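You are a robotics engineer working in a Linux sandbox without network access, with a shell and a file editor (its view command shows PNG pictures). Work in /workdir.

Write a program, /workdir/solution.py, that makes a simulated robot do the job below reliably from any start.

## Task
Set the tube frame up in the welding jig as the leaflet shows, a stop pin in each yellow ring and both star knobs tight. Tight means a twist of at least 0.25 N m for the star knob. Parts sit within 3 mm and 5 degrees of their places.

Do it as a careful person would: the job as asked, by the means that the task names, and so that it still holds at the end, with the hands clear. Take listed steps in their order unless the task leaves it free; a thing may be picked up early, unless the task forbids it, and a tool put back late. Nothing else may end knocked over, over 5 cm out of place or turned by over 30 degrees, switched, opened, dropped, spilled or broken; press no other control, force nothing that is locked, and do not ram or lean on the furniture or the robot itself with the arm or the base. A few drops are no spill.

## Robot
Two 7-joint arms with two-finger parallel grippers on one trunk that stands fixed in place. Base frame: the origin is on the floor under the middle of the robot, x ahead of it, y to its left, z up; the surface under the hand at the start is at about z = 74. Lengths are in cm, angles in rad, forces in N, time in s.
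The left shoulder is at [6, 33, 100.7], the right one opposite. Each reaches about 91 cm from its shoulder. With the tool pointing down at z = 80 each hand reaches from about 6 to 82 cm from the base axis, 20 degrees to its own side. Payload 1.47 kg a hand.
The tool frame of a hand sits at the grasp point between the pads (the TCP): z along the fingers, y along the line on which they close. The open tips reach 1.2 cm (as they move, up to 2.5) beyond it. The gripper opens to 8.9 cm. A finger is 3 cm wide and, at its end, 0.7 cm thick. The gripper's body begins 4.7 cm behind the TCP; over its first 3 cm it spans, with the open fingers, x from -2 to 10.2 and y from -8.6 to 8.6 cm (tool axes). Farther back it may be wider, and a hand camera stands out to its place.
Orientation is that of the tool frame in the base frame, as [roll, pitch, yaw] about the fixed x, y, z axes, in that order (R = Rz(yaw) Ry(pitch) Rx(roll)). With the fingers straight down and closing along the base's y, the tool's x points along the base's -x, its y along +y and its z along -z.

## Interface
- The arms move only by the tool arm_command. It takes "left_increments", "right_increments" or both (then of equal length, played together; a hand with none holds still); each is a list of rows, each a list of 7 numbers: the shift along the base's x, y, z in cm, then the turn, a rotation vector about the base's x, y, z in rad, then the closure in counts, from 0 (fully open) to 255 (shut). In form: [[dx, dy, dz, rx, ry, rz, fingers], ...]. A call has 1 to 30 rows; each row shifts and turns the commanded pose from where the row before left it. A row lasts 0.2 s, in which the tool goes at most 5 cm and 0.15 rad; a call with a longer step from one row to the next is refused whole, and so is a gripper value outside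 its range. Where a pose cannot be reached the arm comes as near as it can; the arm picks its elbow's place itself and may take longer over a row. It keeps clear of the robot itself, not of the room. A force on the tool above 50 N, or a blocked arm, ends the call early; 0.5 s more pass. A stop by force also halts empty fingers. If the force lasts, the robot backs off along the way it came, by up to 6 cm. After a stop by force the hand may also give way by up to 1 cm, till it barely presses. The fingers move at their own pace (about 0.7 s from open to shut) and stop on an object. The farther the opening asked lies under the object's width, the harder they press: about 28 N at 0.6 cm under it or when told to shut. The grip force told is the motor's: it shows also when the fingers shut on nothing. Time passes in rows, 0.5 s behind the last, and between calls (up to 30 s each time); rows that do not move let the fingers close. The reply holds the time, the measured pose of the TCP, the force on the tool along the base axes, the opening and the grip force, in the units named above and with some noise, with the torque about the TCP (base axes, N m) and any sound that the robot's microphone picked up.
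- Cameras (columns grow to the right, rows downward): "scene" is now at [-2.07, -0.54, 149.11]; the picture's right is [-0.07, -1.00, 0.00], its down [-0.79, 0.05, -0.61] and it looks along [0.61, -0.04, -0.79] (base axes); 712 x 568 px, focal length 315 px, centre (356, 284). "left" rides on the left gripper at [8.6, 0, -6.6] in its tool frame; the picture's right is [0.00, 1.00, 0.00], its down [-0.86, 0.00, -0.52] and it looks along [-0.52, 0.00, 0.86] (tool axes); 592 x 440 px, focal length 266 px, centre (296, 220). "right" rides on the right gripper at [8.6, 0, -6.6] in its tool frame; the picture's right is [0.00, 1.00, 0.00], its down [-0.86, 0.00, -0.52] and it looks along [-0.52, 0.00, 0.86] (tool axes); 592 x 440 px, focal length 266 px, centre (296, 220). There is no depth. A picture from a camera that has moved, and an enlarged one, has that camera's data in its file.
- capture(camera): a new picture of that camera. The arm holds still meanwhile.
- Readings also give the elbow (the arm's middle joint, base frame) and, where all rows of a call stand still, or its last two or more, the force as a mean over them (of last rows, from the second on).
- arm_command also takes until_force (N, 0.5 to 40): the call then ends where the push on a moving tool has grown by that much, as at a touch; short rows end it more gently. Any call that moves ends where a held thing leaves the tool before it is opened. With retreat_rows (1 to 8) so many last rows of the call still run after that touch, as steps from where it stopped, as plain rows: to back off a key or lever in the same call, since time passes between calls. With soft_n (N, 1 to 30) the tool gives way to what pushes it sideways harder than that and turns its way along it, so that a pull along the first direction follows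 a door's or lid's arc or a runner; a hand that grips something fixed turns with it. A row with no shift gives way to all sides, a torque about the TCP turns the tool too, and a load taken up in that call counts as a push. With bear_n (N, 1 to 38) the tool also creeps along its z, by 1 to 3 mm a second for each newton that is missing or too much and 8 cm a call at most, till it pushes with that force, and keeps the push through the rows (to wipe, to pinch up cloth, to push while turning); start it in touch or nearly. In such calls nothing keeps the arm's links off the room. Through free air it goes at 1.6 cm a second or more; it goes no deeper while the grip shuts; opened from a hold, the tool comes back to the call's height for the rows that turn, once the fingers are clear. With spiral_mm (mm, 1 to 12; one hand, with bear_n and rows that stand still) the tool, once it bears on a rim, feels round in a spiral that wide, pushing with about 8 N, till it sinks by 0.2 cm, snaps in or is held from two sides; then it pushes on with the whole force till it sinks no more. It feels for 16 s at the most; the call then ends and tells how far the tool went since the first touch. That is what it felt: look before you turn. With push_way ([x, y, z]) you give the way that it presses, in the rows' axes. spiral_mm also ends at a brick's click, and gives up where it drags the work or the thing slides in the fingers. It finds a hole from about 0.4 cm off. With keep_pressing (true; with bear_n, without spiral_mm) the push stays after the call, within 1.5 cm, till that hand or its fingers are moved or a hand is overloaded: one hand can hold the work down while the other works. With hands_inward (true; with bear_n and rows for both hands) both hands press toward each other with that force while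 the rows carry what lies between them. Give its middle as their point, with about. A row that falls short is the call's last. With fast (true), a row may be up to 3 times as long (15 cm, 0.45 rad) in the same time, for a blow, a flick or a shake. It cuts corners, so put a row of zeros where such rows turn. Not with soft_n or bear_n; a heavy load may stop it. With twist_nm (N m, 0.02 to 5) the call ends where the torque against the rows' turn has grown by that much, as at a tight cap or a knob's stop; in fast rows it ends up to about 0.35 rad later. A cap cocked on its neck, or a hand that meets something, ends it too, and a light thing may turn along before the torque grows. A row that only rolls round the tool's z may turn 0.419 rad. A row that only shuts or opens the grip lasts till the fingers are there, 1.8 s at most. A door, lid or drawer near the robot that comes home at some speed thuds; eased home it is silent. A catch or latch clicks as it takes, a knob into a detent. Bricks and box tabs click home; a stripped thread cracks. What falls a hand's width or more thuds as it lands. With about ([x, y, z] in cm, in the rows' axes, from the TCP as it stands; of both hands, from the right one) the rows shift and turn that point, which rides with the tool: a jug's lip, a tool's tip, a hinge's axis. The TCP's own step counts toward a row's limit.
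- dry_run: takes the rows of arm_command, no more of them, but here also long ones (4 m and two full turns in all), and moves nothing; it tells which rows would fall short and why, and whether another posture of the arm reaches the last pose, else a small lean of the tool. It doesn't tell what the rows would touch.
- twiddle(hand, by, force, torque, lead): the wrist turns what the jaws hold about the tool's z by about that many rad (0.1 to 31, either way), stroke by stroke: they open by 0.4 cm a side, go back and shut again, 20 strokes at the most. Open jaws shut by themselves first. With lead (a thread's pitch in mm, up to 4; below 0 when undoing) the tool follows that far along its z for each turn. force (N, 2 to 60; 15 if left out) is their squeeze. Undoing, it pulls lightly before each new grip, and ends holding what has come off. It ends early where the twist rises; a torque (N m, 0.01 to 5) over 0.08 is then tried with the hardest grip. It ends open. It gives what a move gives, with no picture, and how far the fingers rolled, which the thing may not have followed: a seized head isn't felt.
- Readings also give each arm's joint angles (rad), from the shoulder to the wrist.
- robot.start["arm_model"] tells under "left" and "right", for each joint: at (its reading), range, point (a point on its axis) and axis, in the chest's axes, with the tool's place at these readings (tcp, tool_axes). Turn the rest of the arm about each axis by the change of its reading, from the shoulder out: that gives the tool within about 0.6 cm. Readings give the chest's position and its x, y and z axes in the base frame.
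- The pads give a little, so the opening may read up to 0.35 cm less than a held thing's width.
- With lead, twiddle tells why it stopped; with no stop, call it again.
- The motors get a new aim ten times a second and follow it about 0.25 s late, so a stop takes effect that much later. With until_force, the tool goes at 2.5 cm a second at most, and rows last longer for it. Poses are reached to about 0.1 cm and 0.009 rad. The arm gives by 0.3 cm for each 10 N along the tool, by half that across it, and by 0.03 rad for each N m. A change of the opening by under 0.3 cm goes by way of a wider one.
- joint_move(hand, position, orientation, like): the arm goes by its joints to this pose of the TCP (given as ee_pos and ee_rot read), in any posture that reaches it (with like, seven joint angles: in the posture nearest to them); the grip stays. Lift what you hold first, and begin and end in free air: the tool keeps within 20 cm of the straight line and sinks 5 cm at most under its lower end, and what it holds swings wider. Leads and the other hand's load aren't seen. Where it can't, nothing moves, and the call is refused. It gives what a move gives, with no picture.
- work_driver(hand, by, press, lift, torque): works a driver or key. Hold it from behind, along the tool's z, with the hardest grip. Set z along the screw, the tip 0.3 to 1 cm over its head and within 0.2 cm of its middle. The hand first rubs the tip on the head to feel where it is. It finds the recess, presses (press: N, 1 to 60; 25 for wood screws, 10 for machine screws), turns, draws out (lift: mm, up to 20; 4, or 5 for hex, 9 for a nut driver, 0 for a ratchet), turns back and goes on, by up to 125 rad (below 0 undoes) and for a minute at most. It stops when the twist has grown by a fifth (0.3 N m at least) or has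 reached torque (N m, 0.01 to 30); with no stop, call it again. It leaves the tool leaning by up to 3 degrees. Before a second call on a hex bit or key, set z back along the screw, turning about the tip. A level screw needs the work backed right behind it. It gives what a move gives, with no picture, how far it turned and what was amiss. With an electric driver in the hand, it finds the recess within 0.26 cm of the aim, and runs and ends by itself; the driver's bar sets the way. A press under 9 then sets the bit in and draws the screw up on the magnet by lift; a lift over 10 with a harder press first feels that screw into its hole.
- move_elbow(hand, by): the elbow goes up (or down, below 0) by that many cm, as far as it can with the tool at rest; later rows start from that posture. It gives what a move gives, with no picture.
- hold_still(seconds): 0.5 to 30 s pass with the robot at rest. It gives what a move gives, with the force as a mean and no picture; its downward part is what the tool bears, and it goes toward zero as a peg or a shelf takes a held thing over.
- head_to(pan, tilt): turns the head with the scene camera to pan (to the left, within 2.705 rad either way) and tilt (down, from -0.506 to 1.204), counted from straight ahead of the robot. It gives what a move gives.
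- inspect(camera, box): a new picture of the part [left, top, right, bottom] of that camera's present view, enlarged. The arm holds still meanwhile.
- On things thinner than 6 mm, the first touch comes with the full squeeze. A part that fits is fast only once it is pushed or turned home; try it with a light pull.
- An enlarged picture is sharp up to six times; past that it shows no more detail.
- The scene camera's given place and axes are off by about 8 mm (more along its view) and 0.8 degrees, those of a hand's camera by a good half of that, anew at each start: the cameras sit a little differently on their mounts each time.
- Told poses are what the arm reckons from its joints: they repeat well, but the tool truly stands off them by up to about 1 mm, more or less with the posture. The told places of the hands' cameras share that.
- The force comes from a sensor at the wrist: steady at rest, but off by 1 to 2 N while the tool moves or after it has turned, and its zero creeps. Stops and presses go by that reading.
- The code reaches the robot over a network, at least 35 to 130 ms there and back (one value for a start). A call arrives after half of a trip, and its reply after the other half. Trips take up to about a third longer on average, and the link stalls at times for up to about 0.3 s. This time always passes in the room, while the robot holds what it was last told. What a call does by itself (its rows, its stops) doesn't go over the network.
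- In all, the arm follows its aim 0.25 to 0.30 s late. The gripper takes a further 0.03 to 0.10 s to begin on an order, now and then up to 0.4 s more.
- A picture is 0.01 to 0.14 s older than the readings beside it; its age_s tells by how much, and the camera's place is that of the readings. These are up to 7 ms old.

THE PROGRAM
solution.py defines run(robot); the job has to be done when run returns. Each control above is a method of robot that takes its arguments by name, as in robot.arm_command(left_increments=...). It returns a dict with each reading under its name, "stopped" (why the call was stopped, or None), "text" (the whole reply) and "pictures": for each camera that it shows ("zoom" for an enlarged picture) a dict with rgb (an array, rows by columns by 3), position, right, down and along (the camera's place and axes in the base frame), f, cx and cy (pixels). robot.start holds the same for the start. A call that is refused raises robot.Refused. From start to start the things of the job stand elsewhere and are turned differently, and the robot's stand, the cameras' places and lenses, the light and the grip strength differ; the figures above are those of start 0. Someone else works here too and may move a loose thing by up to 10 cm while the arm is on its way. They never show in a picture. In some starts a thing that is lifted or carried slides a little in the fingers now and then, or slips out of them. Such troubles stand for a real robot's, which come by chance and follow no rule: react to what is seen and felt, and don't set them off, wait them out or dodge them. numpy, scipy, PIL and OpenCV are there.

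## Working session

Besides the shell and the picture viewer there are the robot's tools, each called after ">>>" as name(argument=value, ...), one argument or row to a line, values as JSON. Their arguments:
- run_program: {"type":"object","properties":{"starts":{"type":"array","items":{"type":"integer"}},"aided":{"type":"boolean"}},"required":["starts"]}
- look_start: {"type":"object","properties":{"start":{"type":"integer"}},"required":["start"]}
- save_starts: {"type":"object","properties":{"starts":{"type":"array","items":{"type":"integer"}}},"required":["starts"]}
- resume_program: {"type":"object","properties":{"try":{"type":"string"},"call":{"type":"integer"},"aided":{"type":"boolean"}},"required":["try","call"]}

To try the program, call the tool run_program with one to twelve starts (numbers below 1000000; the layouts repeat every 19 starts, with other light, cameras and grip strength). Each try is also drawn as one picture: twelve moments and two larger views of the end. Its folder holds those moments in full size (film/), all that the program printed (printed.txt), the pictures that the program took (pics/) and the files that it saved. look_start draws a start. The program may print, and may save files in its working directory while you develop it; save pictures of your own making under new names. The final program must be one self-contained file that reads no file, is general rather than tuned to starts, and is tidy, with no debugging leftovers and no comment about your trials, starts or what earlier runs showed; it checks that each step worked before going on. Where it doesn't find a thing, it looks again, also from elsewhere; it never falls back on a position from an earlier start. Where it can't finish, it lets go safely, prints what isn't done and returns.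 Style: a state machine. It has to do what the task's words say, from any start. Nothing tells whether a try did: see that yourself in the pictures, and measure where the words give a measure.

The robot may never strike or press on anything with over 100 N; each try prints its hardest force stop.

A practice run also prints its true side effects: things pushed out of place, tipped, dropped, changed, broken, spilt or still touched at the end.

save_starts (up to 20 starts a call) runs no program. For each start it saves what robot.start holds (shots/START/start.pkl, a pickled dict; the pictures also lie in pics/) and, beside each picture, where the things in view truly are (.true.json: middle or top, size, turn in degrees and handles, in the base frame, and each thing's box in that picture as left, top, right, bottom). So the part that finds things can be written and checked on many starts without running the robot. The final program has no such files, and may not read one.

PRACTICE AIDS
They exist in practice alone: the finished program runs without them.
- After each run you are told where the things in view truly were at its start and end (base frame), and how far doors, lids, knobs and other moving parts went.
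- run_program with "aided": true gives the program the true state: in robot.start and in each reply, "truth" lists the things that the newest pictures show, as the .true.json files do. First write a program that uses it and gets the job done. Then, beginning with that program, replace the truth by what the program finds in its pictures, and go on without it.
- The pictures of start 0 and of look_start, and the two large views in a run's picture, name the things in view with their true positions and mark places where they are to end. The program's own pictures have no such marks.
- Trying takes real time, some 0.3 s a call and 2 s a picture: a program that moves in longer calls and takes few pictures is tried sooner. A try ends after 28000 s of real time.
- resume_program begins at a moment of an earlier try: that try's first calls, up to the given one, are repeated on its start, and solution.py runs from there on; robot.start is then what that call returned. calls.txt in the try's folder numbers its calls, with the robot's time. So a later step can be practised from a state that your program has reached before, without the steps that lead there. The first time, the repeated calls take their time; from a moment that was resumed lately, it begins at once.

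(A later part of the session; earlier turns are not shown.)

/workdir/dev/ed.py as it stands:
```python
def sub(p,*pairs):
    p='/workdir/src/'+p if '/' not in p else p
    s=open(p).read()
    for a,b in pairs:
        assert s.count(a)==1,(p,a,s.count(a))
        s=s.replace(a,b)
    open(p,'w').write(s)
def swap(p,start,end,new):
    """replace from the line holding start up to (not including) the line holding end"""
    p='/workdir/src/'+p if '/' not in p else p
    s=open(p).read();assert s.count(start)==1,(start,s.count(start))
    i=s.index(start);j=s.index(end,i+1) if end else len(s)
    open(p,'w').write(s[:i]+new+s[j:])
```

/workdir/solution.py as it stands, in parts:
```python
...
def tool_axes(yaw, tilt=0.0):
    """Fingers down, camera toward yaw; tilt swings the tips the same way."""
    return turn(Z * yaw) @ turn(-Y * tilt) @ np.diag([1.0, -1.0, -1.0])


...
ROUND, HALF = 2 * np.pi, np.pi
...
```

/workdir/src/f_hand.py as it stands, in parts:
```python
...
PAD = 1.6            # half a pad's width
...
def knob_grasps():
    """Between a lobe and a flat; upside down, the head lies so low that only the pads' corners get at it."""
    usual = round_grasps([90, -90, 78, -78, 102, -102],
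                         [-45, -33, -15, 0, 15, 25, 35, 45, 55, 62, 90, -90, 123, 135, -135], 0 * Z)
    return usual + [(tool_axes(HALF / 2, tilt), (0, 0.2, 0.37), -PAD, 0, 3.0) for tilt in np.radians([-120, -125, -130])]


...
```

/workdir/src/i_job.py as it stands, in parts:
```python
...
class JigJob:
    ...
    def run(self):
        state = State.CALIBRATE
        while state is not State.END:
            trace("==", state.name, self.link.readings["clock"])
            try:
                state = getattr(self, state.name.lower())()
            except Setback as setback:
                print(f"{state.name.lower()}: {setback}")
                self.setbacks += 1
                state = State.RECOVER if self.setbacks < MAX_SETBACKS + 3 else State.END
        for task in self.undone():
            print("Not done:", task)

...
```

```bash
cd /workdir && cat src/c_view.py
```

```text
# --------------------------------------------------------------------------
# Pictures
# --------------------------------------------------------------------------

GREY = (1 / 3, 1 / 3, 1 / 3)
ECHO = 0.25  # of a strong edge, this share is taken off the weaker ones beside it
DIRECTIONS = 12


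class View:
    """A picture with its camera, whose told place is corrected by mount and carried into frame."""

    def __init__(self, picture, mount=np.zeros(6), frame=np.eye(4), screens=()):
        left, _, right = np.linalg.svd([picture["right"], picture["down"], picture["along"]])
        told = left @ right
        self.picture, self.rgb, self.screens = picture, picture["rgb"], list(screens)
        self.eye = carry(frame, picture["position"] + mount[:3] @ told)
        self.axes = turn(mount[3:]) @ told @ frame[:3, :3].T
        self.f = picture["f"]
        self.centre = np.array([picture["cx"], picture["cy"]]) - 0.5
        self.size = np.array(self.rgb.shape[1::-1])

    def project(self, points):
        local = (points - self.eye) @ self.axes.T
        return local[..., :2] / np.maximum(local[..., 2:], 0.1) * self.f + self.centre

    def on_level(self, pixels, z):
        flat = (np.asarray(pixels, float) - self.centre) / self.f
        rays = flat @ self.axes[:2] + self.axes[2]
        return self.eye + rays * (z - self.eye[2]) / np.minimum(rays[..., 2:], -1e-3)

    def scale(self, points):
        """Pixels per cm at these points."""
        return self.f / np.maximum((points - self.eye) @ self.axes[2], 1.0)

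    def box_around(self, points, margin):
        """The part of the picture, in its proportions, that holds the points with margin cm to spare."""
        pixels, spare = self.project(points), margin * self.scale(points.mean(0))
        low, high = np.clip([pixels.min(0) - spare, pixels.max(0) + spare], 0, self.size)
        half = self.size / 2 * np.clip(max(*((high - low) / self.size), self.scale(points.mean(0)) / 36), 1 / 6, 1)
        middle = np.clip((low + high) / 2, half, self.size - half)
        return np.r_[middle - half, middle + half]

    def frames(self, points, border=3):
        pixels = self.project(points)
        return ((pixels > border) & (pixels < self.size - 1 - border)).all(-1)

    def shows(self, points, solids=()):
        """Which points are in the picture, behind neither robot nor solids."""
        seen = self.frames(points)
        points = points + 0.4 * unit(self.eye - points)
        low, high = np.vstack([points, self.eye]).min(0), np.vstack([points, self.eye]).max(0)
        for hull in [*self.screens, *solids]:
            if seen.any() and (hull.low < high).all() and (hull.high > low).all():
                seen[seen] = ~hull.hides(self.eye, points[seen], 0.12)
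        return seen

    @staticmethod
    def sample(image, pixels):
        grid = pixels.reshape(-1, pixels.shape[-2], 2).astype(np.float32)
        values = cv2.remap(image, grid, None, cv2.INTER_LINEAR, borderMode=cv2.BORDER_REPLICATE)
        return values.reshape(pixels.shape[:-1] + image.shape[2:])

    @cached_property
    def tones(self):
        """Log brightness, redness and blueness of every pixel."""
        image = cv2.GaussianBlur(np.add(self.rgb, 12, dtype=np.float32), (0, 0), 0.8)
        return cv2.transform(np.log(image, out=image), np.array([GREY, (1, -1, 0), (0, -1, 1)]))

    @cached_property
    def yellow(self):
        redness, blueness = self.tones[..., 1], self.tones[..., 2]
        return (blueness + 1.5 * np.maximum(redness - 0.15, 0) < -0.62) & (abs(redness - 0.1) < 0.3)

    @cached_property
    def contrast(self):
        """Brightness and two colour differences without their slow changes, in units of the grain."""
        image = cv2.transform(self.rgb.astype(np.float32), np.array([GREY, (1, 0, -1), (1, -2, 1)]))
        slow = cv2.GaussianBlur(image, (0, 0), 4.0)
        cv2.scaleAdd(slow, -0.8, cv2.GaussianBlur(image, (0, 0), 1.0, dst=image), dst=image)
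        grain = np.median(abs(image[2::3, ::3] - image[:-2:3, ::3]), axis=(0, 1)) / 2
        return np.divide(image, np.maximum(grain, 0.1), out=image)

    @cached_property
    def edge_maps(self):
        """The edges of the whole picture by direction, worked out in strips to spare memory."""
        maps = np.zeros((DIRECTIONS, *self.rgb.shape[:2]), np.uint8)
        for top in range(0, len(self.rgb), 200):
            lead = min(top, 6)
            maps[:, top:top + 200] = edges_by_direction(self.contrast[top - lead:top + 206])[:, lead:lead + 200]
        return maps

    def cells(self, points):
        """Rows and columns of the points' pixels."""
        pixels = np.clip(self.project(points) + 0.5, 0, self.size - 1).astype(int)
        return pixels[..., 1], pixels[..., 0]

    def project_edges(self, points, tangents):
        """Pixels of the points, and unit normals of their edges in the picture."""
        pixels = self.project(points)
        return pixels, unit(self.project(points + 0.01 * tangents) - pixels)[:, ::-1] * (-1, 1)

    def edges_across(self, pixels, normals, reach, keep=6):
        """Offsets (pixels) and strengths (0 to 1) of the best edges on each normal."""
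        steps = np.arange(-int(reach) - 2, int(reach) + 3)
        lanes = normals[:, None, None, ::-1] * (1, -1) * np.array([-2.0, 0, 2.0])[:, None, None]
        strip = self.sample(self.contrast, pixels[:, None, None] + lanes + normals[:, None, None] * steps[:, None])
        across = np.linalg.norm((strip[:, :, 2:] - strip[:, :, :-2]).mean(1), axis=2) / 2
        along = np.linalg.norm(strip[:, 2, 2:-2] - strip[:, 0, 2:-2], axis=2) / 4
        before, here, after = across[:, :-2], across[:, 1:-1], across[:, 2:]
        echo = ECHO * cv2.dilate(here, np.ones((1, 13), np.uint8))
        strength = edge_strength(np.maximum(here - echo, 0), along) * ((here >= before) & (here > after))
        offset = steps[2:-2] + np.clip((after - before) / np.maximum(4 * here - 2 * (before + after), 1e-6), -0.5, 0.5)
        best = np.argsort(-strength, axis=1)[:, :keep]
        return np.take_along_axis(offset, best, 1), np.take_along_axis(strength, best, 1)


def edge_strength(across, along):
    return across ** 2 / (across ** 2 + 4 * along ** 2 + 9)


def edges_by_direction(image):
    """Strength (0 to 255) of the edges at and beside each pixel, for each direction of the normal."""
    dx, dy = (cv2.Sobel(image, cv2.CV_32F, *order, scale=0.125) for order in ((1, 0), (0, 1)))
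    xx, xy, yy = (np.einsum("ijk,ijk->ij", a, b) for a, b in ((dx, dx), (dx, dy), (dy, dy)))
    maps = []
    for cos, sin, _ in ring_of(1.0, 0, 2 * DIRECTIONS)[:DIRECTIONS].astype(np.float32):
        across = np.sqrt(abs(xx * cos * cos + xy * 2 * cos * sin + yy * sin * sin))
        along = 0.75 * np.sqrt(abs(xx + yy - across ** 2))
        across = np.maximum(across - ECHO * cv2.dilate(across, np.ones((9, 9), np.uint8)), 0)
        maps.append(cv2.dilate((255 * edge_strength(across, along)).astype(np.uint8), np.ones((3, 3), np.uint8)))
    return np.array(maps)


def fit_circle(points):
    flat = points[:, :2]
    x, y, k = np.linalg.lstsq(np.c_[2 * flat, np.ones(len(flat))], (flat ** 2).sum(1), rcond=None)[0]
    radius = np.sqrt(max(k + x * x + y * y, 0))
    return np.array([x, y]), radius, np.linalg.norm(flat - (x, y), axis=1).std()


def ring_pixels(view, z):
    """Where the middles of the whole yellow rings lie in the picture."""
    spokes = ring_of(1.0, 0, 48)
    radii = np.linspace(RING_RADIUS - 0.3, RING_RADIUS + 0.35, 40)
    found = []
    for contour in cv2.findContours(view.yellow.astype(np.uint8), cv2.RETR_EXTERNAL, cv2.CHAIN_APPROX_NONE)[0]:
        if len(contour) < 20:
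            continue
        middle, radius, spread = fit_circle(view.on_level(contour[:, 0], z))
        if abs(radius - RING_RADIUS) > 0.35 or spread > 0.08:
            continue
        reach = radii * (radius + 0.03) / RING_RADIUS
        rays = np.r_[middle, z] + spokes[:, None] * reach[:, None]
        if not view.frames(rays, 0).all():
            continue
        red = view.sample(view.rgb[..., 0].astype(np.float32), view.project(rays))
        inner, outer = red[:, :4].mean(1, keepdims=True), red[:, -4:].mean(1, keepdims=True)
        rim = reach[0] + ((red - outer) / np.maximum(inner - outer, 1)).mean(1) * np.ptp(reach)
        middle, _, spread = fit_circle(middle + spokes[:, :2] * rim[:, None])
        if spread < 0.03:
            found.append(view.project(np.r_[middle, z]))
    return np.reshape(found, (-1, 2))


def match_rings(points):
    """The plate pose that puts its rings on most of these points, or None."""
    best, best_score = None, 4.0
    for (a, b), (i, j) in itertools.product(itertools.combinations(points, 2), itertools.permutations(RINGS, 2)):
        span = np.linalg.norm(j - i)
        yaw = wrap(heading(b - a) - heading(j - i))
        if span > 15 and abs(np.linalg.norm(b - a) / span - 1) < 0.06 and abs(yaw) <= np.pi / 2:
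            rotation = turn(Z * yaw)
            pose = pose_at((a + b - rotation @ (i + j)) / 2, rotation)
            misses = np.linalg.norm(carry(pose, RINGS)[:, None] - points, axis=2).min(1)
            score = np.exp(-(misses / 1.5) ** 2).sum()
            if score > best_score:
                best, best_score = pose, score
    return best


def find_plate(views, z):
    """The plate's pose from the rings that these views show on level z, or None."""
    points = []
    for view in views:
        for point in view.on_level(ring_pixels(view, z), z):
            if all(np.linalg.norm(point - other) > 2.5 for other in points):
                points.append(point)
    return match_rings(np.array(points)) if len(points) > 4 else None


def calibrate(pictures, plate, slack):
    """Fit a camera's mount, and the plate's pose within slack cm, to the rings; None if they don't agree."""
    z = plate[2, 3]
    views = [View(picture) for picture in pictures]
    seeming = find_plate(views, z)
    if seeming is None:
        return None
    sightings = []
    for view in views:
        pixels = ring_pixels(view, z)
        gaps = np.linalg.norm(view.on_level(pixels, z)[:, None] - carry(seeming, RINGS), axis=2)
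        close = gaps.min(1) < 2.4
        sightings.append((view.picture, pixels[close], RINGS[gaps.argmin(1)[close]]))

    def moved(x):
        return nudged(plate, np.r_[x[6:9], 0, 0, x[9]])

    def misses(x):
        seen = [(View(p, x[:6]).project(carry(moved(x), rings)) - pixels).ravel() for p, pixels, rings in sightings]
        return np.concatenate(seen + [0.2 * x / [0.8, 0.8, 1.5, 0.012, 0.012, 0.012, slack, slack, slack, slack / 20]])

    result = least_squares(misses, np.zeros(10), loss="soft_l1", f_scale=0.6, x_scale="jac")
    trace("calibrate", len(result.fun) // 2 - 5, result.x, np.sqrt(np.mean(result.fun[:-10] ** 2)), moved(result.x)[:3, 3], np.degrees(heading(moved(result.x)[:3, 0])))
    return (result.x[:6], moved(result.x)) if np.median(abs(result.fun)) < 1.0 else None


def stitched(tiles):
    """One picture from enlarged parts of the same view."""
    f = np.median([tile["f"] for tile in tiles])
    zooms = [f / tile["f"] for tile in tiles]
    lows = np.array([-zoom * np.array([t["cx"], t["cy"]]) for t, zoom in zip(tiles, zooms)])
    highs = lows + [zoom * np.array(t["rgb"].shape[1::-1]) for t, zoom in zip(tiles, zooms)]
    origin = lows.min(0)
    width, height = (highs.max(0) - origin).astype(int)
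    rgb = np.zeros((height, width, 3), np.uint8)
    for tile, zoom, low in zip(tiles, zooms, lows):
        warp = np.c_[zoom * np.eye(2), low - origin + (zoom - 1) / 2]
        cv2.warpAffine(tile["rgb"], warp, (width, height), rgb, cv2.INTER_CUBIC, cv2.BORDER_TRANSPARENT)
    return dict(tiles[0], rgb=rgb, f=f, cx=-origin[0], cy=-origin[1])
```

```bash
cd /workdir && python3 - <<'E'
import sys
sys.path.insert(0,'dev')
from ed import *
sub('f_hand.py',('''    return usual + [(tool_axes(HALF / 2, tilt), (0, 0.2, 0.37), -PAD, 0, 3.0) for tilt in np.radians([-120, -125, -130])]
''','''    corners = [(tool_axes(HALF / 2, tilt), (0, 0.2, 0.37), -PAD, 0, 3.0) for tilt in np.radians([-120, -125, -130])]
    return usual + corners
'''))
sub('i_job.py',('''            except Setback as setback:
''','''            except (Setback, ValueError) as setback:  # the latter where a picture gives nothing to fit
'''))
E
python3 dev/build.py final && awk 'length>120' solution.py; md5sum solution.py; cp solution.py /workdir/dev/final_v1.py
```

```text
2211 lines
09258e0a599ebf2d7d760257b379fbf7  solution.py
```

>>> run_program(
  starts=[66,67,68,69,70,71,72,73,74,75],
)

```text
start 66: the program ran to its end; ended at 1255 s after 508 calls; force stops 0; side effects: none; picture: runs/029_start66/film.png
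truly, at the start (base frame, cm): stop pin middle [64.3, 55.8, 76.0], turned -110.0 degrees; stop pin middle [76.0, 29.6, 76.0], turned -84.0 degrees; stop pin middle [87.3, 28.6, 76.0], turned 147.0 degrees; stop pin middle [39.2, -2.5, 76.0], turned 89.0 degrees; stop pin middle [52.0, 21.1, 76.0], turned -158.0 degrees; stop pin middle [92.8, 31.7, 76.0], turned -139.0 degrees; stop pin middle [71.6, 21.4, 76.0], turned -32.0 degrees; stop pin middle [48.7, 51.6, 76.0], turned 119.0 degrees; stop pin middle [40.0, 26.6, 76.0], turned -103.0 degrees; stop pin middle [81.5, 29.6, 76.0], turned 152.0 degrees; long mitred tube middle [64.5, -25.5, 75.2], turned 0.0 degrees; short mitred tube middle [65.8, -21.8, 75.2], turned 0.0 degrees; clamp bar middle [55.6, 39.8, 74.6], turned -80.0 degrees; long mitred tube middle [67.5, -35.6, 75.2], turned -4.0 degrees; short mitred tube middle [62.0, -41.6, 75.2], turned 6.0 degrees; clamp bar middle [30.7, 11.6, 74.6], turned -30.0 degrees
truly, at the end (base frame, cm): stop pin middle [56.5, 17.0, 77.0], turned -139.0 degrees; stop pin middle [61.5, -3.0, 77.0], turned -124.0 degrees; stop pin middle [56.5, -18.0, 77.0], turned 59.0 degrees; stop pin middle [66.5, 17.0, 77.0], turned -81.0 degrees; stop pin middle [66.5, -18.0, 77.0], turned -124.0 degrees; stop pin middle [61.5, 2.0, 77.0], turned -17.0 degrees; stop pin middle [51.5, -13.0, 77.0], turned 52.0 degrees; stop pin middle [51.5, 12.0, 77.0], turned -124.0 degrees; long mitred tube middle [54.0, -0.5, 78.4], turned -90.0 degrees; short mitred tube middle [61.6, 14.5, 78.4], turned -180.0 degrees; clamp bar middle [61.4, 6.9, 80.3], turned -90.0 degrees; long mitred tube middle [69.0, -0.5, 78.4], turned 90.0 degrees; short mitred tube middle [61.5, -15.5,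 78.4], turned 0.0 degrees; clamp bar middle [61.4, -8.0, 80.3], turned -90.0 degrees; square-cut tube middle [61.5, -0.5, 78.4], turned 0.0 degrees; star knob middle [61.5, 7.0, 82.1], turned 179.0 degrees

start 67: the program ran to its end; ended at 1462 s after 604 calls; force stops 0; side effects: none; picture: runs/029_start67/film.png
truly, at the start (base frame, cm): stop pin middle [51.5, 28.6, 76.8], turned -87.0 degrees; stop pin middle [38.7, 11.8, 75.2], turned -79.0 degrees; stop pin middle [39.5, 0.4, 76.0], turned 101.0 degrees; stop pin middle [45.1, 21.8, 76.0], turned 154.0 degrees; stop pin middle [76.3, 17.7, 76.0], turned 137.0 degrees; stop pin middle [42.5, -2.2, 76.0], turned 76.0 degrees; stop pin middle [36.0, 38.2, 76.0], turned 99.0 degrees; stop pin middle [36.4, 29.9, 76.0], turned -164.0 degrees; stop pin middle [88.7, 32.1, 76.0], turned -135.0 degrees; stop pin middle [73.2, 35.7, 76.0], turned -154.0 degrees; long mitred tube middle [71.3, -25.3, 75.2], turned -3.0 degrees; short mitred tube middle [54.3, -46.0, 75.2], turned 97.0 degrees; clamp bar middle [56.9, 37.7, 74.6], turned -88.0 degrees; long mitred tube middle [66.1, -33.3, 75.2], turned 0.0 degrees; short mitred tube middle [31.6, -19.7, 75.2], turned -60.0 degrees; clamp bar middle [47.2, 50.4, 74.6], turned 121.0 degrees
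truly, at the end (base frame, cm): stop pin middle [61.5, -3.0, 77.0], turned -148.0 degrees; stop pin middle [56.5, -18.0, 77.0], turned -56.0 degrees; stop pin middle [66.5, 17.0, 77.0], turned 132.0 degrees; stop pin middle [71.5, -13.0, 77.0], turned 146.0 degrees; stop pin middle [71.5, 12.0, 77.0], turned 123.0 degrees; stop pin middle [61.5, 2.0, 77.0], turned -117.0 degrees; stop pin middle [56.5, 17.0, 77.0], turned 68.0 degrees; stop pin middle [51.5, 12.0, 77.0], turned -168.0 degrees; stop pin middle [66.5, -18.0, 77.0], turned -136.0 degrees; stop pin middle [51.5, -13.0, 77.0], turned 119.0 degrees; long mitred tube middle [53.9, -0.5, 78.4], turned -90.0 degrees; short mitred tube middle [61.5, 14.6, 78.4], turned -180.0 degrees; clamp bar middle [61.5, -8.0, 80.3], turned -90.0 degrees; long mitred tube middle [68.9, -0.5, 78.4], turned 90.0 degrees; short mitred tube middle [61.5, -15.6, 78.4], turned 0.0 degrees; clamp bar middle [61.5, 7.0, 80.3], turned 90.0 degrees
grip: the fingers shut to 0.0 cm, which is not the stop pin

start 68: the program ran to its end; ended at 1354 s after 535 calls; force stops 0; side effects: none; picture: runs/029_start68/film.png
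truly, at the start (base frame, cm): stop pin middle [78.6, 23.0, 76.0], turned 11.0 degrees; stop pin middle [76.8, 7.1, 75.2], turned -89.0 degrees; stop pin middle [44.6, -9.4, 76.0], turned 171.0 degrees; stop pin middle [57.1, 11.0, 76.0], turned -144.0 degrees; stop pin middle [40.8, 20.8, 76.0], turned 152.0 degrees; stop pin middle [73.9, 25.1, 75.1], turned 1.0 degrees; stop pin middle [42.1, 3.2, 76.0], turned 6.0 degrees; stop pin middle [66.7, 28.1, 76.0], turned -139.0 degrees; stop pin middle [51.3, 25.5, 76.0], turned -137.0 degrees; stop pin middle [36.3, 4.4, 76.0], turned 104.0 degrees; long mitred tube middle [65.1, -35.1, 75.2], turned -179.0 degrees; short mitred tube middle [42.5, -52.6, 75.2], turned -24.0 degrees; clamp bar middle [51.7, 42.3, 74.6], turned 123.0 degrees; long mitred tube middle [64.6, -41.7, 75.2], turned 2.0 degrees; short mitred tube middle [64.7, -60.1, 75.2], turned 38.0 degrees; clamp bar middle [50.7, 31.5, 74.6], turned -88.0 degrees
truly, at the end (base frame, cm): stop pin middle [71.5, 2.1, 77.0], turned -19.0 degrees; stop pin middle [51.5, -23.0, 77.0], turned 11.0 degrees; stop pin middle [56.5, -28.0, 77.0], turned 146.0 degrees; stop pin middle [61.5, -8.0, 77.0], turned -147.0 degrees; stop pin middle [66.5, -28.0, 77.0], turned 97.0 degrees; stop pin middle [71.5, -22.9, 77.0], turned 32.0 degrees; stop pin middle [61.5, -13.0, 77.0], turned 41.0 degrees; stop pin middle [66.5, 7.1, 77.0], turned -166.0 degrees; stop pin middle [51.5, 2.0, 77.0], turned -79.0 degrees; stop pin middle [56.5, 7.0, 77.0], turned 146.0 degrees; long mitred tube middle [53.9, -10.4, 78.4], turned -90.0 degrees; short mitred tube middle [61.5, -25.5, 78.4], turned 0.0 degrees; clamp bar middle [61.5, -18.0, 80.3], turned -90.0 degrees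; long mitred tube middle [69.0, -10.5, 78.4], turned 90.0 degrees; short mitred tube middle [61.5, 4.5, 78.4], turned -180.0 degrees; clamp bar middle [61.5, -3.0, 80.3], turned -90.0 degrees

start 69: the program ran to its end; ended at 1252 s after 483 calls; force stops 0; side effects: none; picture: runs/029_start69/film.png
truly, at the start (base frame, cm): stop pin middle [41.6, 34.7, 76.0], turned -107.0 degrees; stop pin middle [44.9, 10.0, 76.0], turned -12.0 degrees; stop pin middle [37.0, 15.4, 76.0], turned -171.0 degrees; stop pin middle [42.7, 21.8, 76.0], turned -139.0 degrees; stop pin middle [51.5, 11.2, 76.0], turned 163.0 degrees; stop pin middle [47.1, -10.9, 76.0], turned -68.0 degrees; stop pin middle [40.3, -11.6, 76.0], turned 155.0 degrees; stop pin middle [76.6, 31.9, 76.0], turned 175.0 degrees; stop pin middle [70.2, 30.7, 76.0], turned 162.0 degrees; stop pin middle [77.1, 20.8, 76.0], turned -109.0 degrees; long mitred tube middle [54.2, -36.1, 75.2], turned 0.0 degrees; short mitred tube middle [69.4, -62.9, 75.2], turned -44.0 degrees; clamp bar middle [56.3, 27.5, 74.6], turned -81.0 degrees; long mitred tube middle [62.6, -41.7, 75.2], turned 1.0 degrees; short mitred tube middle [54.0, -47.8, 75.2], turned 180.0 degrees; clamp bar middle [55.1, 37.2, 74.6], turned 90.0 degrees
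truly, at the end (base frame, cm): stop pin middle [66.5, 7.0, 77.0], turned -130.0 degrees; stop pin middle [56.5, 7.0, 77.0], turned -16.0 degrees; stop pin middle [71.5, -23.0, 77.0], turned 138.0 degrees; stop pin middle [51.5, 2.0, 77.0], turned -154.0 degrees; stop pin middle [56.5, -28.0, 77.0], turned 75.0 degrees; stop pin middle [51.5, -23.0, 77.0], turned -53.0 degrees; stop pin middle [66.5, -28.0, 77.0], turned 123.0 degrees; stop pin middle [61.5, -13.0, 77.0], turned 149.0 degrees; stop pin middle [61.5, -8.0, 77.0], turned 93.0 degrees; long mitred tube middle [54.0, -10.5, 78.4], turned -90.0 degrees; short mitred tube middle [61.5, -25.5, 78.4], turned 0.0 degrees; clamp bar middle [61.6, -18.0, 80.3], turned 90.0 degrees; long mitred tube middle [69.0, -10.4, 78.4], turned 90.0 degrees; short mitred tube middle [61.5, 4.4, 78.4], turned -180.0 degrees; clamp bar middle [61.5, -3.0, 80.3], turned 90.0 degrees; square-cut tube middle [61.6, -10.4, 78.4], turned 0.0 degrees

start 70: the program ran to its end; ended at 1204 s after 482 calls; force stops 0; side effects: none; picture: runs/029_start70/film.png
truly, at the start (base frame, cm): stop pin middle [47.3, 5.6, 76.0], turned -85.0 degrees; stop pin middle [48.6, 43.1, 76.0], turned 127.0 degrees; stop pin middle [38.8, 16.4, 76.0], turned -101.0 degrees; stop pin middle [40.5, 22.7, 76.0], turned -125.0 degrees; stop pin middle [40.4, 10.5, 76.0], turned -140.0 degrees; stop pin middle [64.2, 22.3, 76.0], turned 34.0 degrees; stop pin middle [32.0, 23.3, 76.0], turned 1.0 degrees; stop pin middle [64.8, 47.9, 76.0], turned -6.0 degrees; stop pin middle [78.1, 10.6, 76.0], turned 153.0 degrees; long mitred tube middle [75.0, -36.6, 75.2], turned 2.0 degrees; short mitred tube middle [42.1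, -2.6, 75.2], turned 90.0 degrees; clamp bar middle [58.3, 37.6, 74.6], turned -84.0 degrees; long mitred tube middle [69.2, -29.9, 75.2], turned -4.0 degrees; short mitred tube middle [60.1, -48.6, 75.2], turned 42.0 degrees; clamp bar middle [52.8, 51.9, 74.6], turned -109.0 degrees; square-cut tube middle [45.0, -42.8, 75.2], turned -49.0 degrees
truly, at the end (base frame, cm): stop pin middle [71.5, -13.0, 77.0], turned -67.0 degrees; stop pin middle [66.5, 17.1, 77.0], turned 97.0 degrees; stop pin middle [51.5, -13.0, 77.0], turned -75.0 degrees; stop pin middle [56.5, -18.0, 77.0], turned -175.0 degrees; stop pin middle [51.5, 12.0, 77.0], turned -126.0 degrees; stop pin middle [61.5, 2.0, 77.0], turned 63.0 degrees; stop pin middle [66.5, -18.0, 77.0], turned -41.0 degrees; stop pin middle [56.5, 17.0, 77.0], turned -35.0 degrees; stop pin middle [71.5, 12.0, 77.0], turned 137.0 degrees; stop pin middle [61.5, -3.0, 77.0], turned 12.0 degrees; long mitred tube middle [69.0, -0.4, 78.4], turned 90.0 degrees; short mitred tube middle [61.5, 14.5, 78.4], turned -180.0 degrees; clamp bar middle [61.5, 7.1, 80.3], turned -90.0 degrees; long mitred tube middle [54.0, -0.5, 78.4], turned -90.0 degrees; short mitred tube middle [61.5, -15.5, 78.4], turned 0.0 degrees; clamp bar middle [61.5, -8.0, 80.3], turned -90.0 degrees
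grip: the right arm was stopped: stopped in row 7 (right hand): the held thing left the tool; the commanded pose is now the measured one

start 71: the program ran to its end; ended at 1162 s after 483 calls; force stops 0; side effects: none; picture: runs/029_start71/film.png
truly, at the start (base frame, cm): stop pin middle [76.9, 42.3, 76.0], turned -44.0 degrees; stop pin middle [45.8, 42.1, 76.0], turned 44.0 degrees; stop pin middle [44.4, 48.0, 76.0], turned -21.0 degrees; stop pin middle [40.5, 14.7, 76.0], turned 50.0 degrees; stop pin middle [75.6, 18.5, 76.0], turned 78.0 degrees; stop pin middle [77.4, 47.1, 76.0], turned -21.0 degrees; stop pin middle [51.5, 52.0, 76.0], turned 112.0 degrees; stop pin middle [43.6, -4.2, 76.0], turned 112.0 degrees; stop pin middle [71.9, 43.9, 76.0], turned 16.0 degrees; stop pin middle [89.6, 35.5, 76.0], turned -63.0 degrees; long mitred tube middle [62.3, -26.4, 75.2], turned 0.0 degrees; short mitred tube middle [53.5, -37.3, 75.2], turned -2.0 degrees; clamp bar middle [58.9, 37.6, 74.6], turned -100.0 degrees; long mitred tube middle [64.6, -32.0, 75.2], turned -1.0 degrees; short mitred tube middle [56.2, -49.1, 75.2], turned 32.0 degrees; clamp bar middle [59.3, 44.7, 74.6], turned -94.0 degrees
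truly, at the end (base frame, cm): stop pin middle [61.5, -3.0, 77.0], turned -73.0 degrees; stop pin middle [51.5, 12.0, 77.0], turned 3.0 degrees; stop pin middle [51.5, -13.0, 77.0], turned -146.0 degrees; stop pin middle [66.5, -18.0, 77.0], turned 4.0 degrees; stop pin middle [56.5, -18.0, 77.0], turned 16.0 degrees; stop pin middle [71.5, 12.1, 77.0], turned -80.0 degrees; stop pin middle [66.5, 17.0, 77.0], turned 63.0 degrees; stop pin middle [61.5, 2.0, 77.0], turned -36.0 degrees; stop pin middle [56.5, 17.1, 77.0], turned -12.0 degrees; long mitred tube middle [54.0, -0.5, 78.4], turned -90.0 degrees; short mitred tube middle [61.5, -15.5, 78.4], turned 0.0 degrees; clamp bar middle [61.6, -8.0, 80.3], turned -90.0 degrees; long mitred tube middle [69.1, -0.4, 78.4], turned 90.0 degrees; short mitred tube middle [61.4, 14.5, 78.4], turned 180.0 degrees; clamp bar middle [61.4, 7.0, 80.3], turned -90.0 degrees; square-cut tube middle [61.5, -0.5, 78.4], turned 0.0 degrees

start 72: the program ran to its end; ended at 1271 s after 524 calls; force stops 0; side effects: none; picture: runs/029_start72/film.png
truly, at the start (base frame, cm): stop pin middle [40.5, -2.2, 76.0], turned -42.0 degrees; stop pin middle [36.6, 9.8, 76.0], turned 147.0 degrees; stop pin middle [41.3, 40.5, 76.0], turned -88.0 degrees; stop pin middle [71.9, 48.8, 76.0], turned 105.0 degrees; stop pin middle [75.5, 42.4, 76.0], turned -168.0 degrees; stop pin middle [64.0, 31.2, 76.0], turned -37.0 degrees; stop pin middle [76.9, 5.7, 76.0], turned 159.0 degrees; stop pin middle [33.3, 16.4, 76.0], turned -74.0 degrees; stop pin middle [77.4, 16.3, 76.0], turned -85.0 degrees; stop pin middle [68.7, 31.8, 75.5], turned 167.0 degrees; long mitred tube middle [64.5, -15.5, 75.2],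 turned 0.0 degrees; short mitred tube middle [48.3, -30.9, 75.2], turned -7.0 degrees; clamp bar middle [59.0, 47.7, 74.6], turned -99.0 degrees; long mitred tube middle [68.0, -21.2, 75.2], turned -178.0 degrees; short mitred tube middle [71.1, -37.7, 75.2], turned -130.0 degrees; clamp bar middle [56.8, 62.3, 74.6], turned -98.0 degrees
truly, at the end (base frame, cm): stop pin middle [66.5, -8.0, 77.0], turned -54.0 degrees; stop pin middle [51.5, -2.9, 77.0], turned 124.0 degrees; stop pin middle [51.5, 22.0, 77.0], turned -117.0 degrees; stop pin middle [56.5, 27.1, 77.0], turned 125.0 degrees; stop pin middle [61.5, 7.0, 77.0], turned 129.0 degrees; stop pin middle [66.5, 27.1, 77.0], turned 57.0 degrees; stop pin middle [71.5, -3.0, 77.0], turned 115.0 degrees; stop pin middle [56.5, -8.0, 77.0], turned -72.0 degrees; stop pin middle [71.5, 22.0, 77.0], turned -97.0 degrees; stop pin middle [61.5, 12.0, 77.0], turned -83.0 degrees; long mitred tube middle [69.1, 9.6, 78.4], turned 90.0 degrees; short mitred tube middle [61.5, 24.6, 78.4], turned -179.0 degrees; clamp bar middle [61.5, 17.0, 80.3], turned -90.0 degrees; long mitred tube middle [54.0, 9.5, 78.4], turned -90.0 degrees; short mitred tube middle [61.5, -5.5, 78.4], turned 0.0 degrees; clamp bar middle [61.6, 2.0, 80.3], turned -90.0 degrees
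carry: the right arm was stopped: stopped in row 14 (right hand): the held thing left the tool; the commanded pose is now the measured one
carry: the right arm was stopped: stopped in row 10 (right hand): the held thing left the tool; the commanded pose is now the measured one

start 73: the program ran to its end; ended at 1288 s after 528 calls; force stops 0; side effects: none; picture: runs/029_start73/film.png
truly, at the start (base frame, cm): stop pin middle [42.2, 4.0, 76.0], turned 152.0 degrees; stop pin middle [76.5, 25.9, 76.0], turned 122.0 degrees; stop pin middle [34.5, 7.5, 76.0], turned -76.0 degrees; stop pin middle [33.1, 29.2, 76.0], turned -178.0 degrees; stop pin middle [43.0, 23.5, 76.0], turned 6.0 degrees; stop pin middle [69.9, 37.7, 76.0], turned 170.0 degrees; stop pin middle [35.2, 20.3, 76.0], turned 149.0 degrees; stop pin middle [64.6, 49.8, 76.0], turned 54.0 degrees; stop pin middle [87.9, 31.0, 76.0], turned 122.0 degrees; stop pin middle [44.8, 42.7, 76.0], turned -116.0 degrees; long mitred tube middle [68.2, -24.7, 75.2], turned 0.0 degrees; short mitred tube middle [55.0, -40.1, 75.2], turned -23.0 degrees; clamp bar middle [56.2, 36.4, 74.6], turned -90.0 degrees; long mitred tube middle [64.5, -31.3, 75.2], turned 0.0 degrees; short mitred tube middle [32.5, -16.0, 75.2], turned -59.0 degrees; clamp bar middle [60.3, 43.0, 74.6], turned -89.0 degrees
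truly, at the end (base frame, cm): stop pin middle [51.5, 12.0, 77.0], turned 165.0 degrees; stop pin middle [61.5, -3.0, 77.0], turned 63.0 degrees; stop pin middle [66.5, 17.0, 77.0], turned -50.0 degrees; stop pin middle [61.5, 2.0, 77.0], turned -57.0 degrees; stop pin middle [56.5, 17.0, 77.0], turned 154.0 degrees; stop pin middle [56.5, -18.0, 77.0], turned 104.0 degrees; stop pin middle [51.5, -13.0, 77.0], turned -13.0 degrees; stop pin middle [66.5, -18.0, 77.0], turned 95.0 degrees; long mitred tube middle [54.0, -0.5, 78.4], turned -90.0 degrees; short mitred tube middle [61.5, -15.5, 78.4], turned 0.0 degrees; clamp bar middle [61.4, -8.0, 80.3], turned -90.0 degrees; long mitred tube middle [69.0, -0.5, 78.4], turned 90.0 degrees; short mitred tube middle [61.4, 14.5, 78.4], turned 180.0 degrees; clamp bar middle [61.5, 7.0, 80.3], turned -90.0 degrees; square-cut tube middle [61.5, -0.5, 78.4], turned 0.0 degrees; star knob middle [61.5, 7.0, 82.1], turned -108.0 degrees
grip: the right arm was stopped: stopped in row 7 (right hand): the held thing left the tool; the commanded pose is now the measured one
lower: cannot see how the long tube sits in the fingers

start 74: the program ran to its end; ended at 1351 s after 530 calls; force stops 0; side effects: none; picture: runs/029_start74/film.png
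truly, at the start (base frame, cm): stop pin middle [41.6, -7.4, 76.0], turned -84.0 degrees; stop pin middle [37.7, 21.3, 76.0], turned -100.0 degrees; stop pin middle [47.5, -5.5, 76.0], turned -91.0 degrees; stop pin middle [40.0, 1.8, 76.0], turned -173.0 degrees; stop pin middle [44.3, 11.2, 76.0], turned 165.0 degrees; stop pin middle [86.7, 30.4, 76.0], turned 116.0 degrees; stop pin middle [72.7, 15.9, 76.0], turned -79.0 degrees; stop pin middle [43.3, 26.4, 76.0], turned 83.0 degrees; stop pin middle [59.8, 16.2, 76.0], turned -75.0 degrees; stop pin middle [39.4, 11.4, 76.0], turned -107.0 degrees; long mitred tube middle [61.5, -31.3, 75.2], turned -1.0 degrees; short mitred tube middle [36.7, -49.4, 75.2], turned -145.0 degrees; clamp bar middle [54.2, 48.0, 74.6], turned -80.0 degrees; long mitred tube middle [65.0, -35.8, 75.2], turned 0.0 degrees; short mitred tube middle [66.1, -56.3, 75.2], turned -173.0 degrees; clamp bar middle [53.5, 37.5, 74.6], turned 96.0 degrees
truly, at the end (base frame, cm): stop pin middle [51.5, -18.0, 77.0], turned -100.0 degrees; stop pin middle [71.5, -18.0, 77.0], turned -146.0 degrees; stop pin middle [61.5, -8.0, 77.0], turned -135.0 degrees; stop pin middle [56.5, -23.0, 77.0], turned 162.0 degrees; stop pin middle [61.5, -3.0, 77.0], turned -40.0 degrees; stop pin middle [51.5, 7.0, 77.0], turned -19.0 degrees; stop pin middle [56.5, 12.1, 77.0], turned 72.0 degrees; stop pin middle [66.5, 12.0, 77.0], turned 1.0 degrees; stop pin middle [66.5, -23.0, 77.0], turned -150.0 degrees; long mitred tube middle [69.0, -5.5, 78.4], turned 90.0 degrees; short mitred tube middle [61.4, -20.5, 78.4], turned 0.0 degrees; clamp bar middle [61.5, -13.0, 80.3], turned -90.0 degrees; long mitred tube middle [54.0, -5.5, 78.4],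 turned -90.0 degrees; short mitred tube middle [61.5, 9.5, 78.4], turned 180.0 degrees; clamp bar middle [61.5, 2.0, 80.3], turned 90.0 degrees; square-cut tube middle [61.5, -5.5, 78.4], turned 0.0 degrees
grip: the fingers shut to 0.0 cm, which is not the stop pin
grip: the left arm was stopped: stopped in row 7 (left hand): the held thing left the tool; the commanded pose is now the measured one
grip: the right arm was stopped: stopped in row 8 (right hand): the held thing left the tool; the commanded pose is now the measured one

start 75: the program ran to its end; ended at 1184 s after 480 calls; force stops 0; side effects: none; picture: runs/029_start75/film.png
truly, at the start (base frame, cm): stop pin middle [43.8, 28.4, 76.0], turned -65.0 degrees; stop pin middle [66.1, 21.2, 76.0], turned 91.0 degrees; stop pin middle [46.1, 4.4, 75.1], turned 108.0 degrees; stop pin middle [40.4, -5.8, 76.0], turned -126.0 degrees; stop pin middle [43.1, 9.4, 76.0], turned -92.0 degrees; stop pin middle [37.2, 9.5, 76.0], turned 73.0 degrees; stop pin middle [75.3, 13.3, 76.4], turned -41.0 degrees; stop pin middle [85.2, 27.8, 76.0], turned -29.0 degrees; stop pin middle [90.0, 26.4, 76.0], turned 158.0 degrees; stop pin middle [40.6, 36.3, 76.0], turned -132.0 degrees; long mitred tube middle [62.3, -24.7, 75.2], turned 4.0 degrees; short mitred tube middle [47.8, -51.1, 75.2], turned -16.0 degrees; clamp bar middle [58.0, 37.1, 74.6], turned -85.0 degrees; long mitred tube middle [67.3, -33.1, 75.2], turned 0.0 degrees; short mitred tube middle [61.3, -41.6, 75.2], turned -7.0 degrees; clamp bar middle [66.1, 53.2, 74.6], turned -55.0 degrees
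truly, at the end (base frame, cm): stop pin middle [61.5, 2.0, 77.0], turned -138.0 degrees; stop pin middle [66.5, 17.0, 77.0], turned 166.0 degrees; stop pin middle [51.5, -13.0, 77.0], turned -79.0 degrees; stop pin middle [66.5, -18.0, 77.0], turned -153.0 degrees; stop pin middle [51.5, 12.0, 77.0], turned -79.0 degrees; stop pin middle [71.5, -13.0, 77.0], turned 25.0 degrees; stop pin middle [61.5, -3.0, 77.0], turned -117.0 degrees; stop pin middle [56.5, -18.0, 77.0], turned 103.0 degrees; stop pin middle [56.5, 17.0, 77.0], turned -145.0 degrees; long mitred tube middle [54.0, -0.4, 78.4], turned -90.0 degrees; short mitred tube middle [61.5, -15.5, 78.4], turned 0.0 degrees; clamp bar middle [61.5, 6.9, 80.3], turned -90.0 degrees; long mitred tube middle [69.1, -0.5, 78.4], turned 90.0 degrees; short mitred tube middle [61.6, 14.4, 78.4], turned 180.0 degrees; clamp bar middle [61.5, -8.1, 80.3], turned -90.0 degrees; square-cut tube middle [61.5, -0.5, 78.4], turned 0.0 degrees
grip: the fingers met something on the way down to the clamp bar
```

```bash
cd /workdir && ls runs/029_start66; ls runs/029_start66/pics | tail -12; ls runs/029_start66/pics | wc -l; tail -22 runs/029_start66/calls.txt; for s in 66 67 68 69 70 71 72 73 74 75; do echo -n "$s twiddles: "; grep -c twiddle runs/029_start$s/calls.txt; done; cat dev/mont.py
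```

```text
calls.txt
film
film.png
pics
printed.txt
solution.py
555_zoom.json
555_zoom.png
556_zoom.json
556_zoom.png
557_zoom.json
557_zoom.png
558_zoom.json
558_zoom.png
559_zoom.json
559_zoom.png
560_zoom.json
560_zoom.png
352
487 1075.5 s arm_command
488 1075.5 s inspect
489 1075.6 s inspect
490 1077.2 s arm_command
491 1080.2 s arm_command
492 1145.9 s twiddle
493 1207.9 s twiddle
494 1244.3 s twiddle
495 1246.5 s arm_command
496 1248.5 s arm_command
497 1248.6 s inspect
498 1248.7 s inspect
499 1252.2 s arm_command
500 1254.1 s joint_move
501 1254.1 s inspect
502 1254.2 s inspect
503 1254.3 s inspect
504 1254.4 s inspect
505 1254.5 s inspect
506 1254.5 s inspect
507 1254.6 s inspect
508 1254.7 s inspect
66 twiddles: 6
67 twiddles: 6
68 twiddles: 6
69 twiddles: 6
70 twiddles: 6
71 twiddles: 6
72 twiddles: 6
73 twiddles: 6
74 twiddles: 6
75 twiddles: 6
import sys,glob
from PIL import Image,ImageDraw
def mont(files,out,cols=3,w=592):
    ims=[Image.open(f).convert('RGB') if isinstance(f,str) else Image.fromarray(f) for f in files]
    h=max(int(im.height*w/im.width) for im in ims)
    W=Image.new('RGB',(w*min(cols,len(ims)),h*((len(ims)+cols-1)//cols)))
    for j,im in enumerate(ims):
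        im=im.resize((w,int(im.height*w/im.width)),Image.LANCZOS)
        if isinstance(files[j],str): ImageDraw.Draw(im).text((3,3),files[j].split('/')[-1],fill=(255,255,0))
        W.paste(im,((j%cols)*w,(j//cols)*h))
    W.save(out)
if __name__=='__main__':
    run=glob.glob('/workdir/runs/%03d_*'%int(sys.argv[1]))[0]
    cols=int(sys.argv[2]); w=int(sys.argv[3])
    allf=sorted(glob.glob(run+'/pics/*.png'),key=lambda f:int(f.split('/')[-1].split('_')[0]))
    fs=[]
    for a in sys.argv[4:]:
        lo,hi=(a.split('-')+[a])[:2]
        fs+=[f for f in allf if int(lo)<=int(f.split('/')[-1].split('_')[0])<=int(hi)]
    mont(fs,'/workdir/pics/m.png',cols,w)
```

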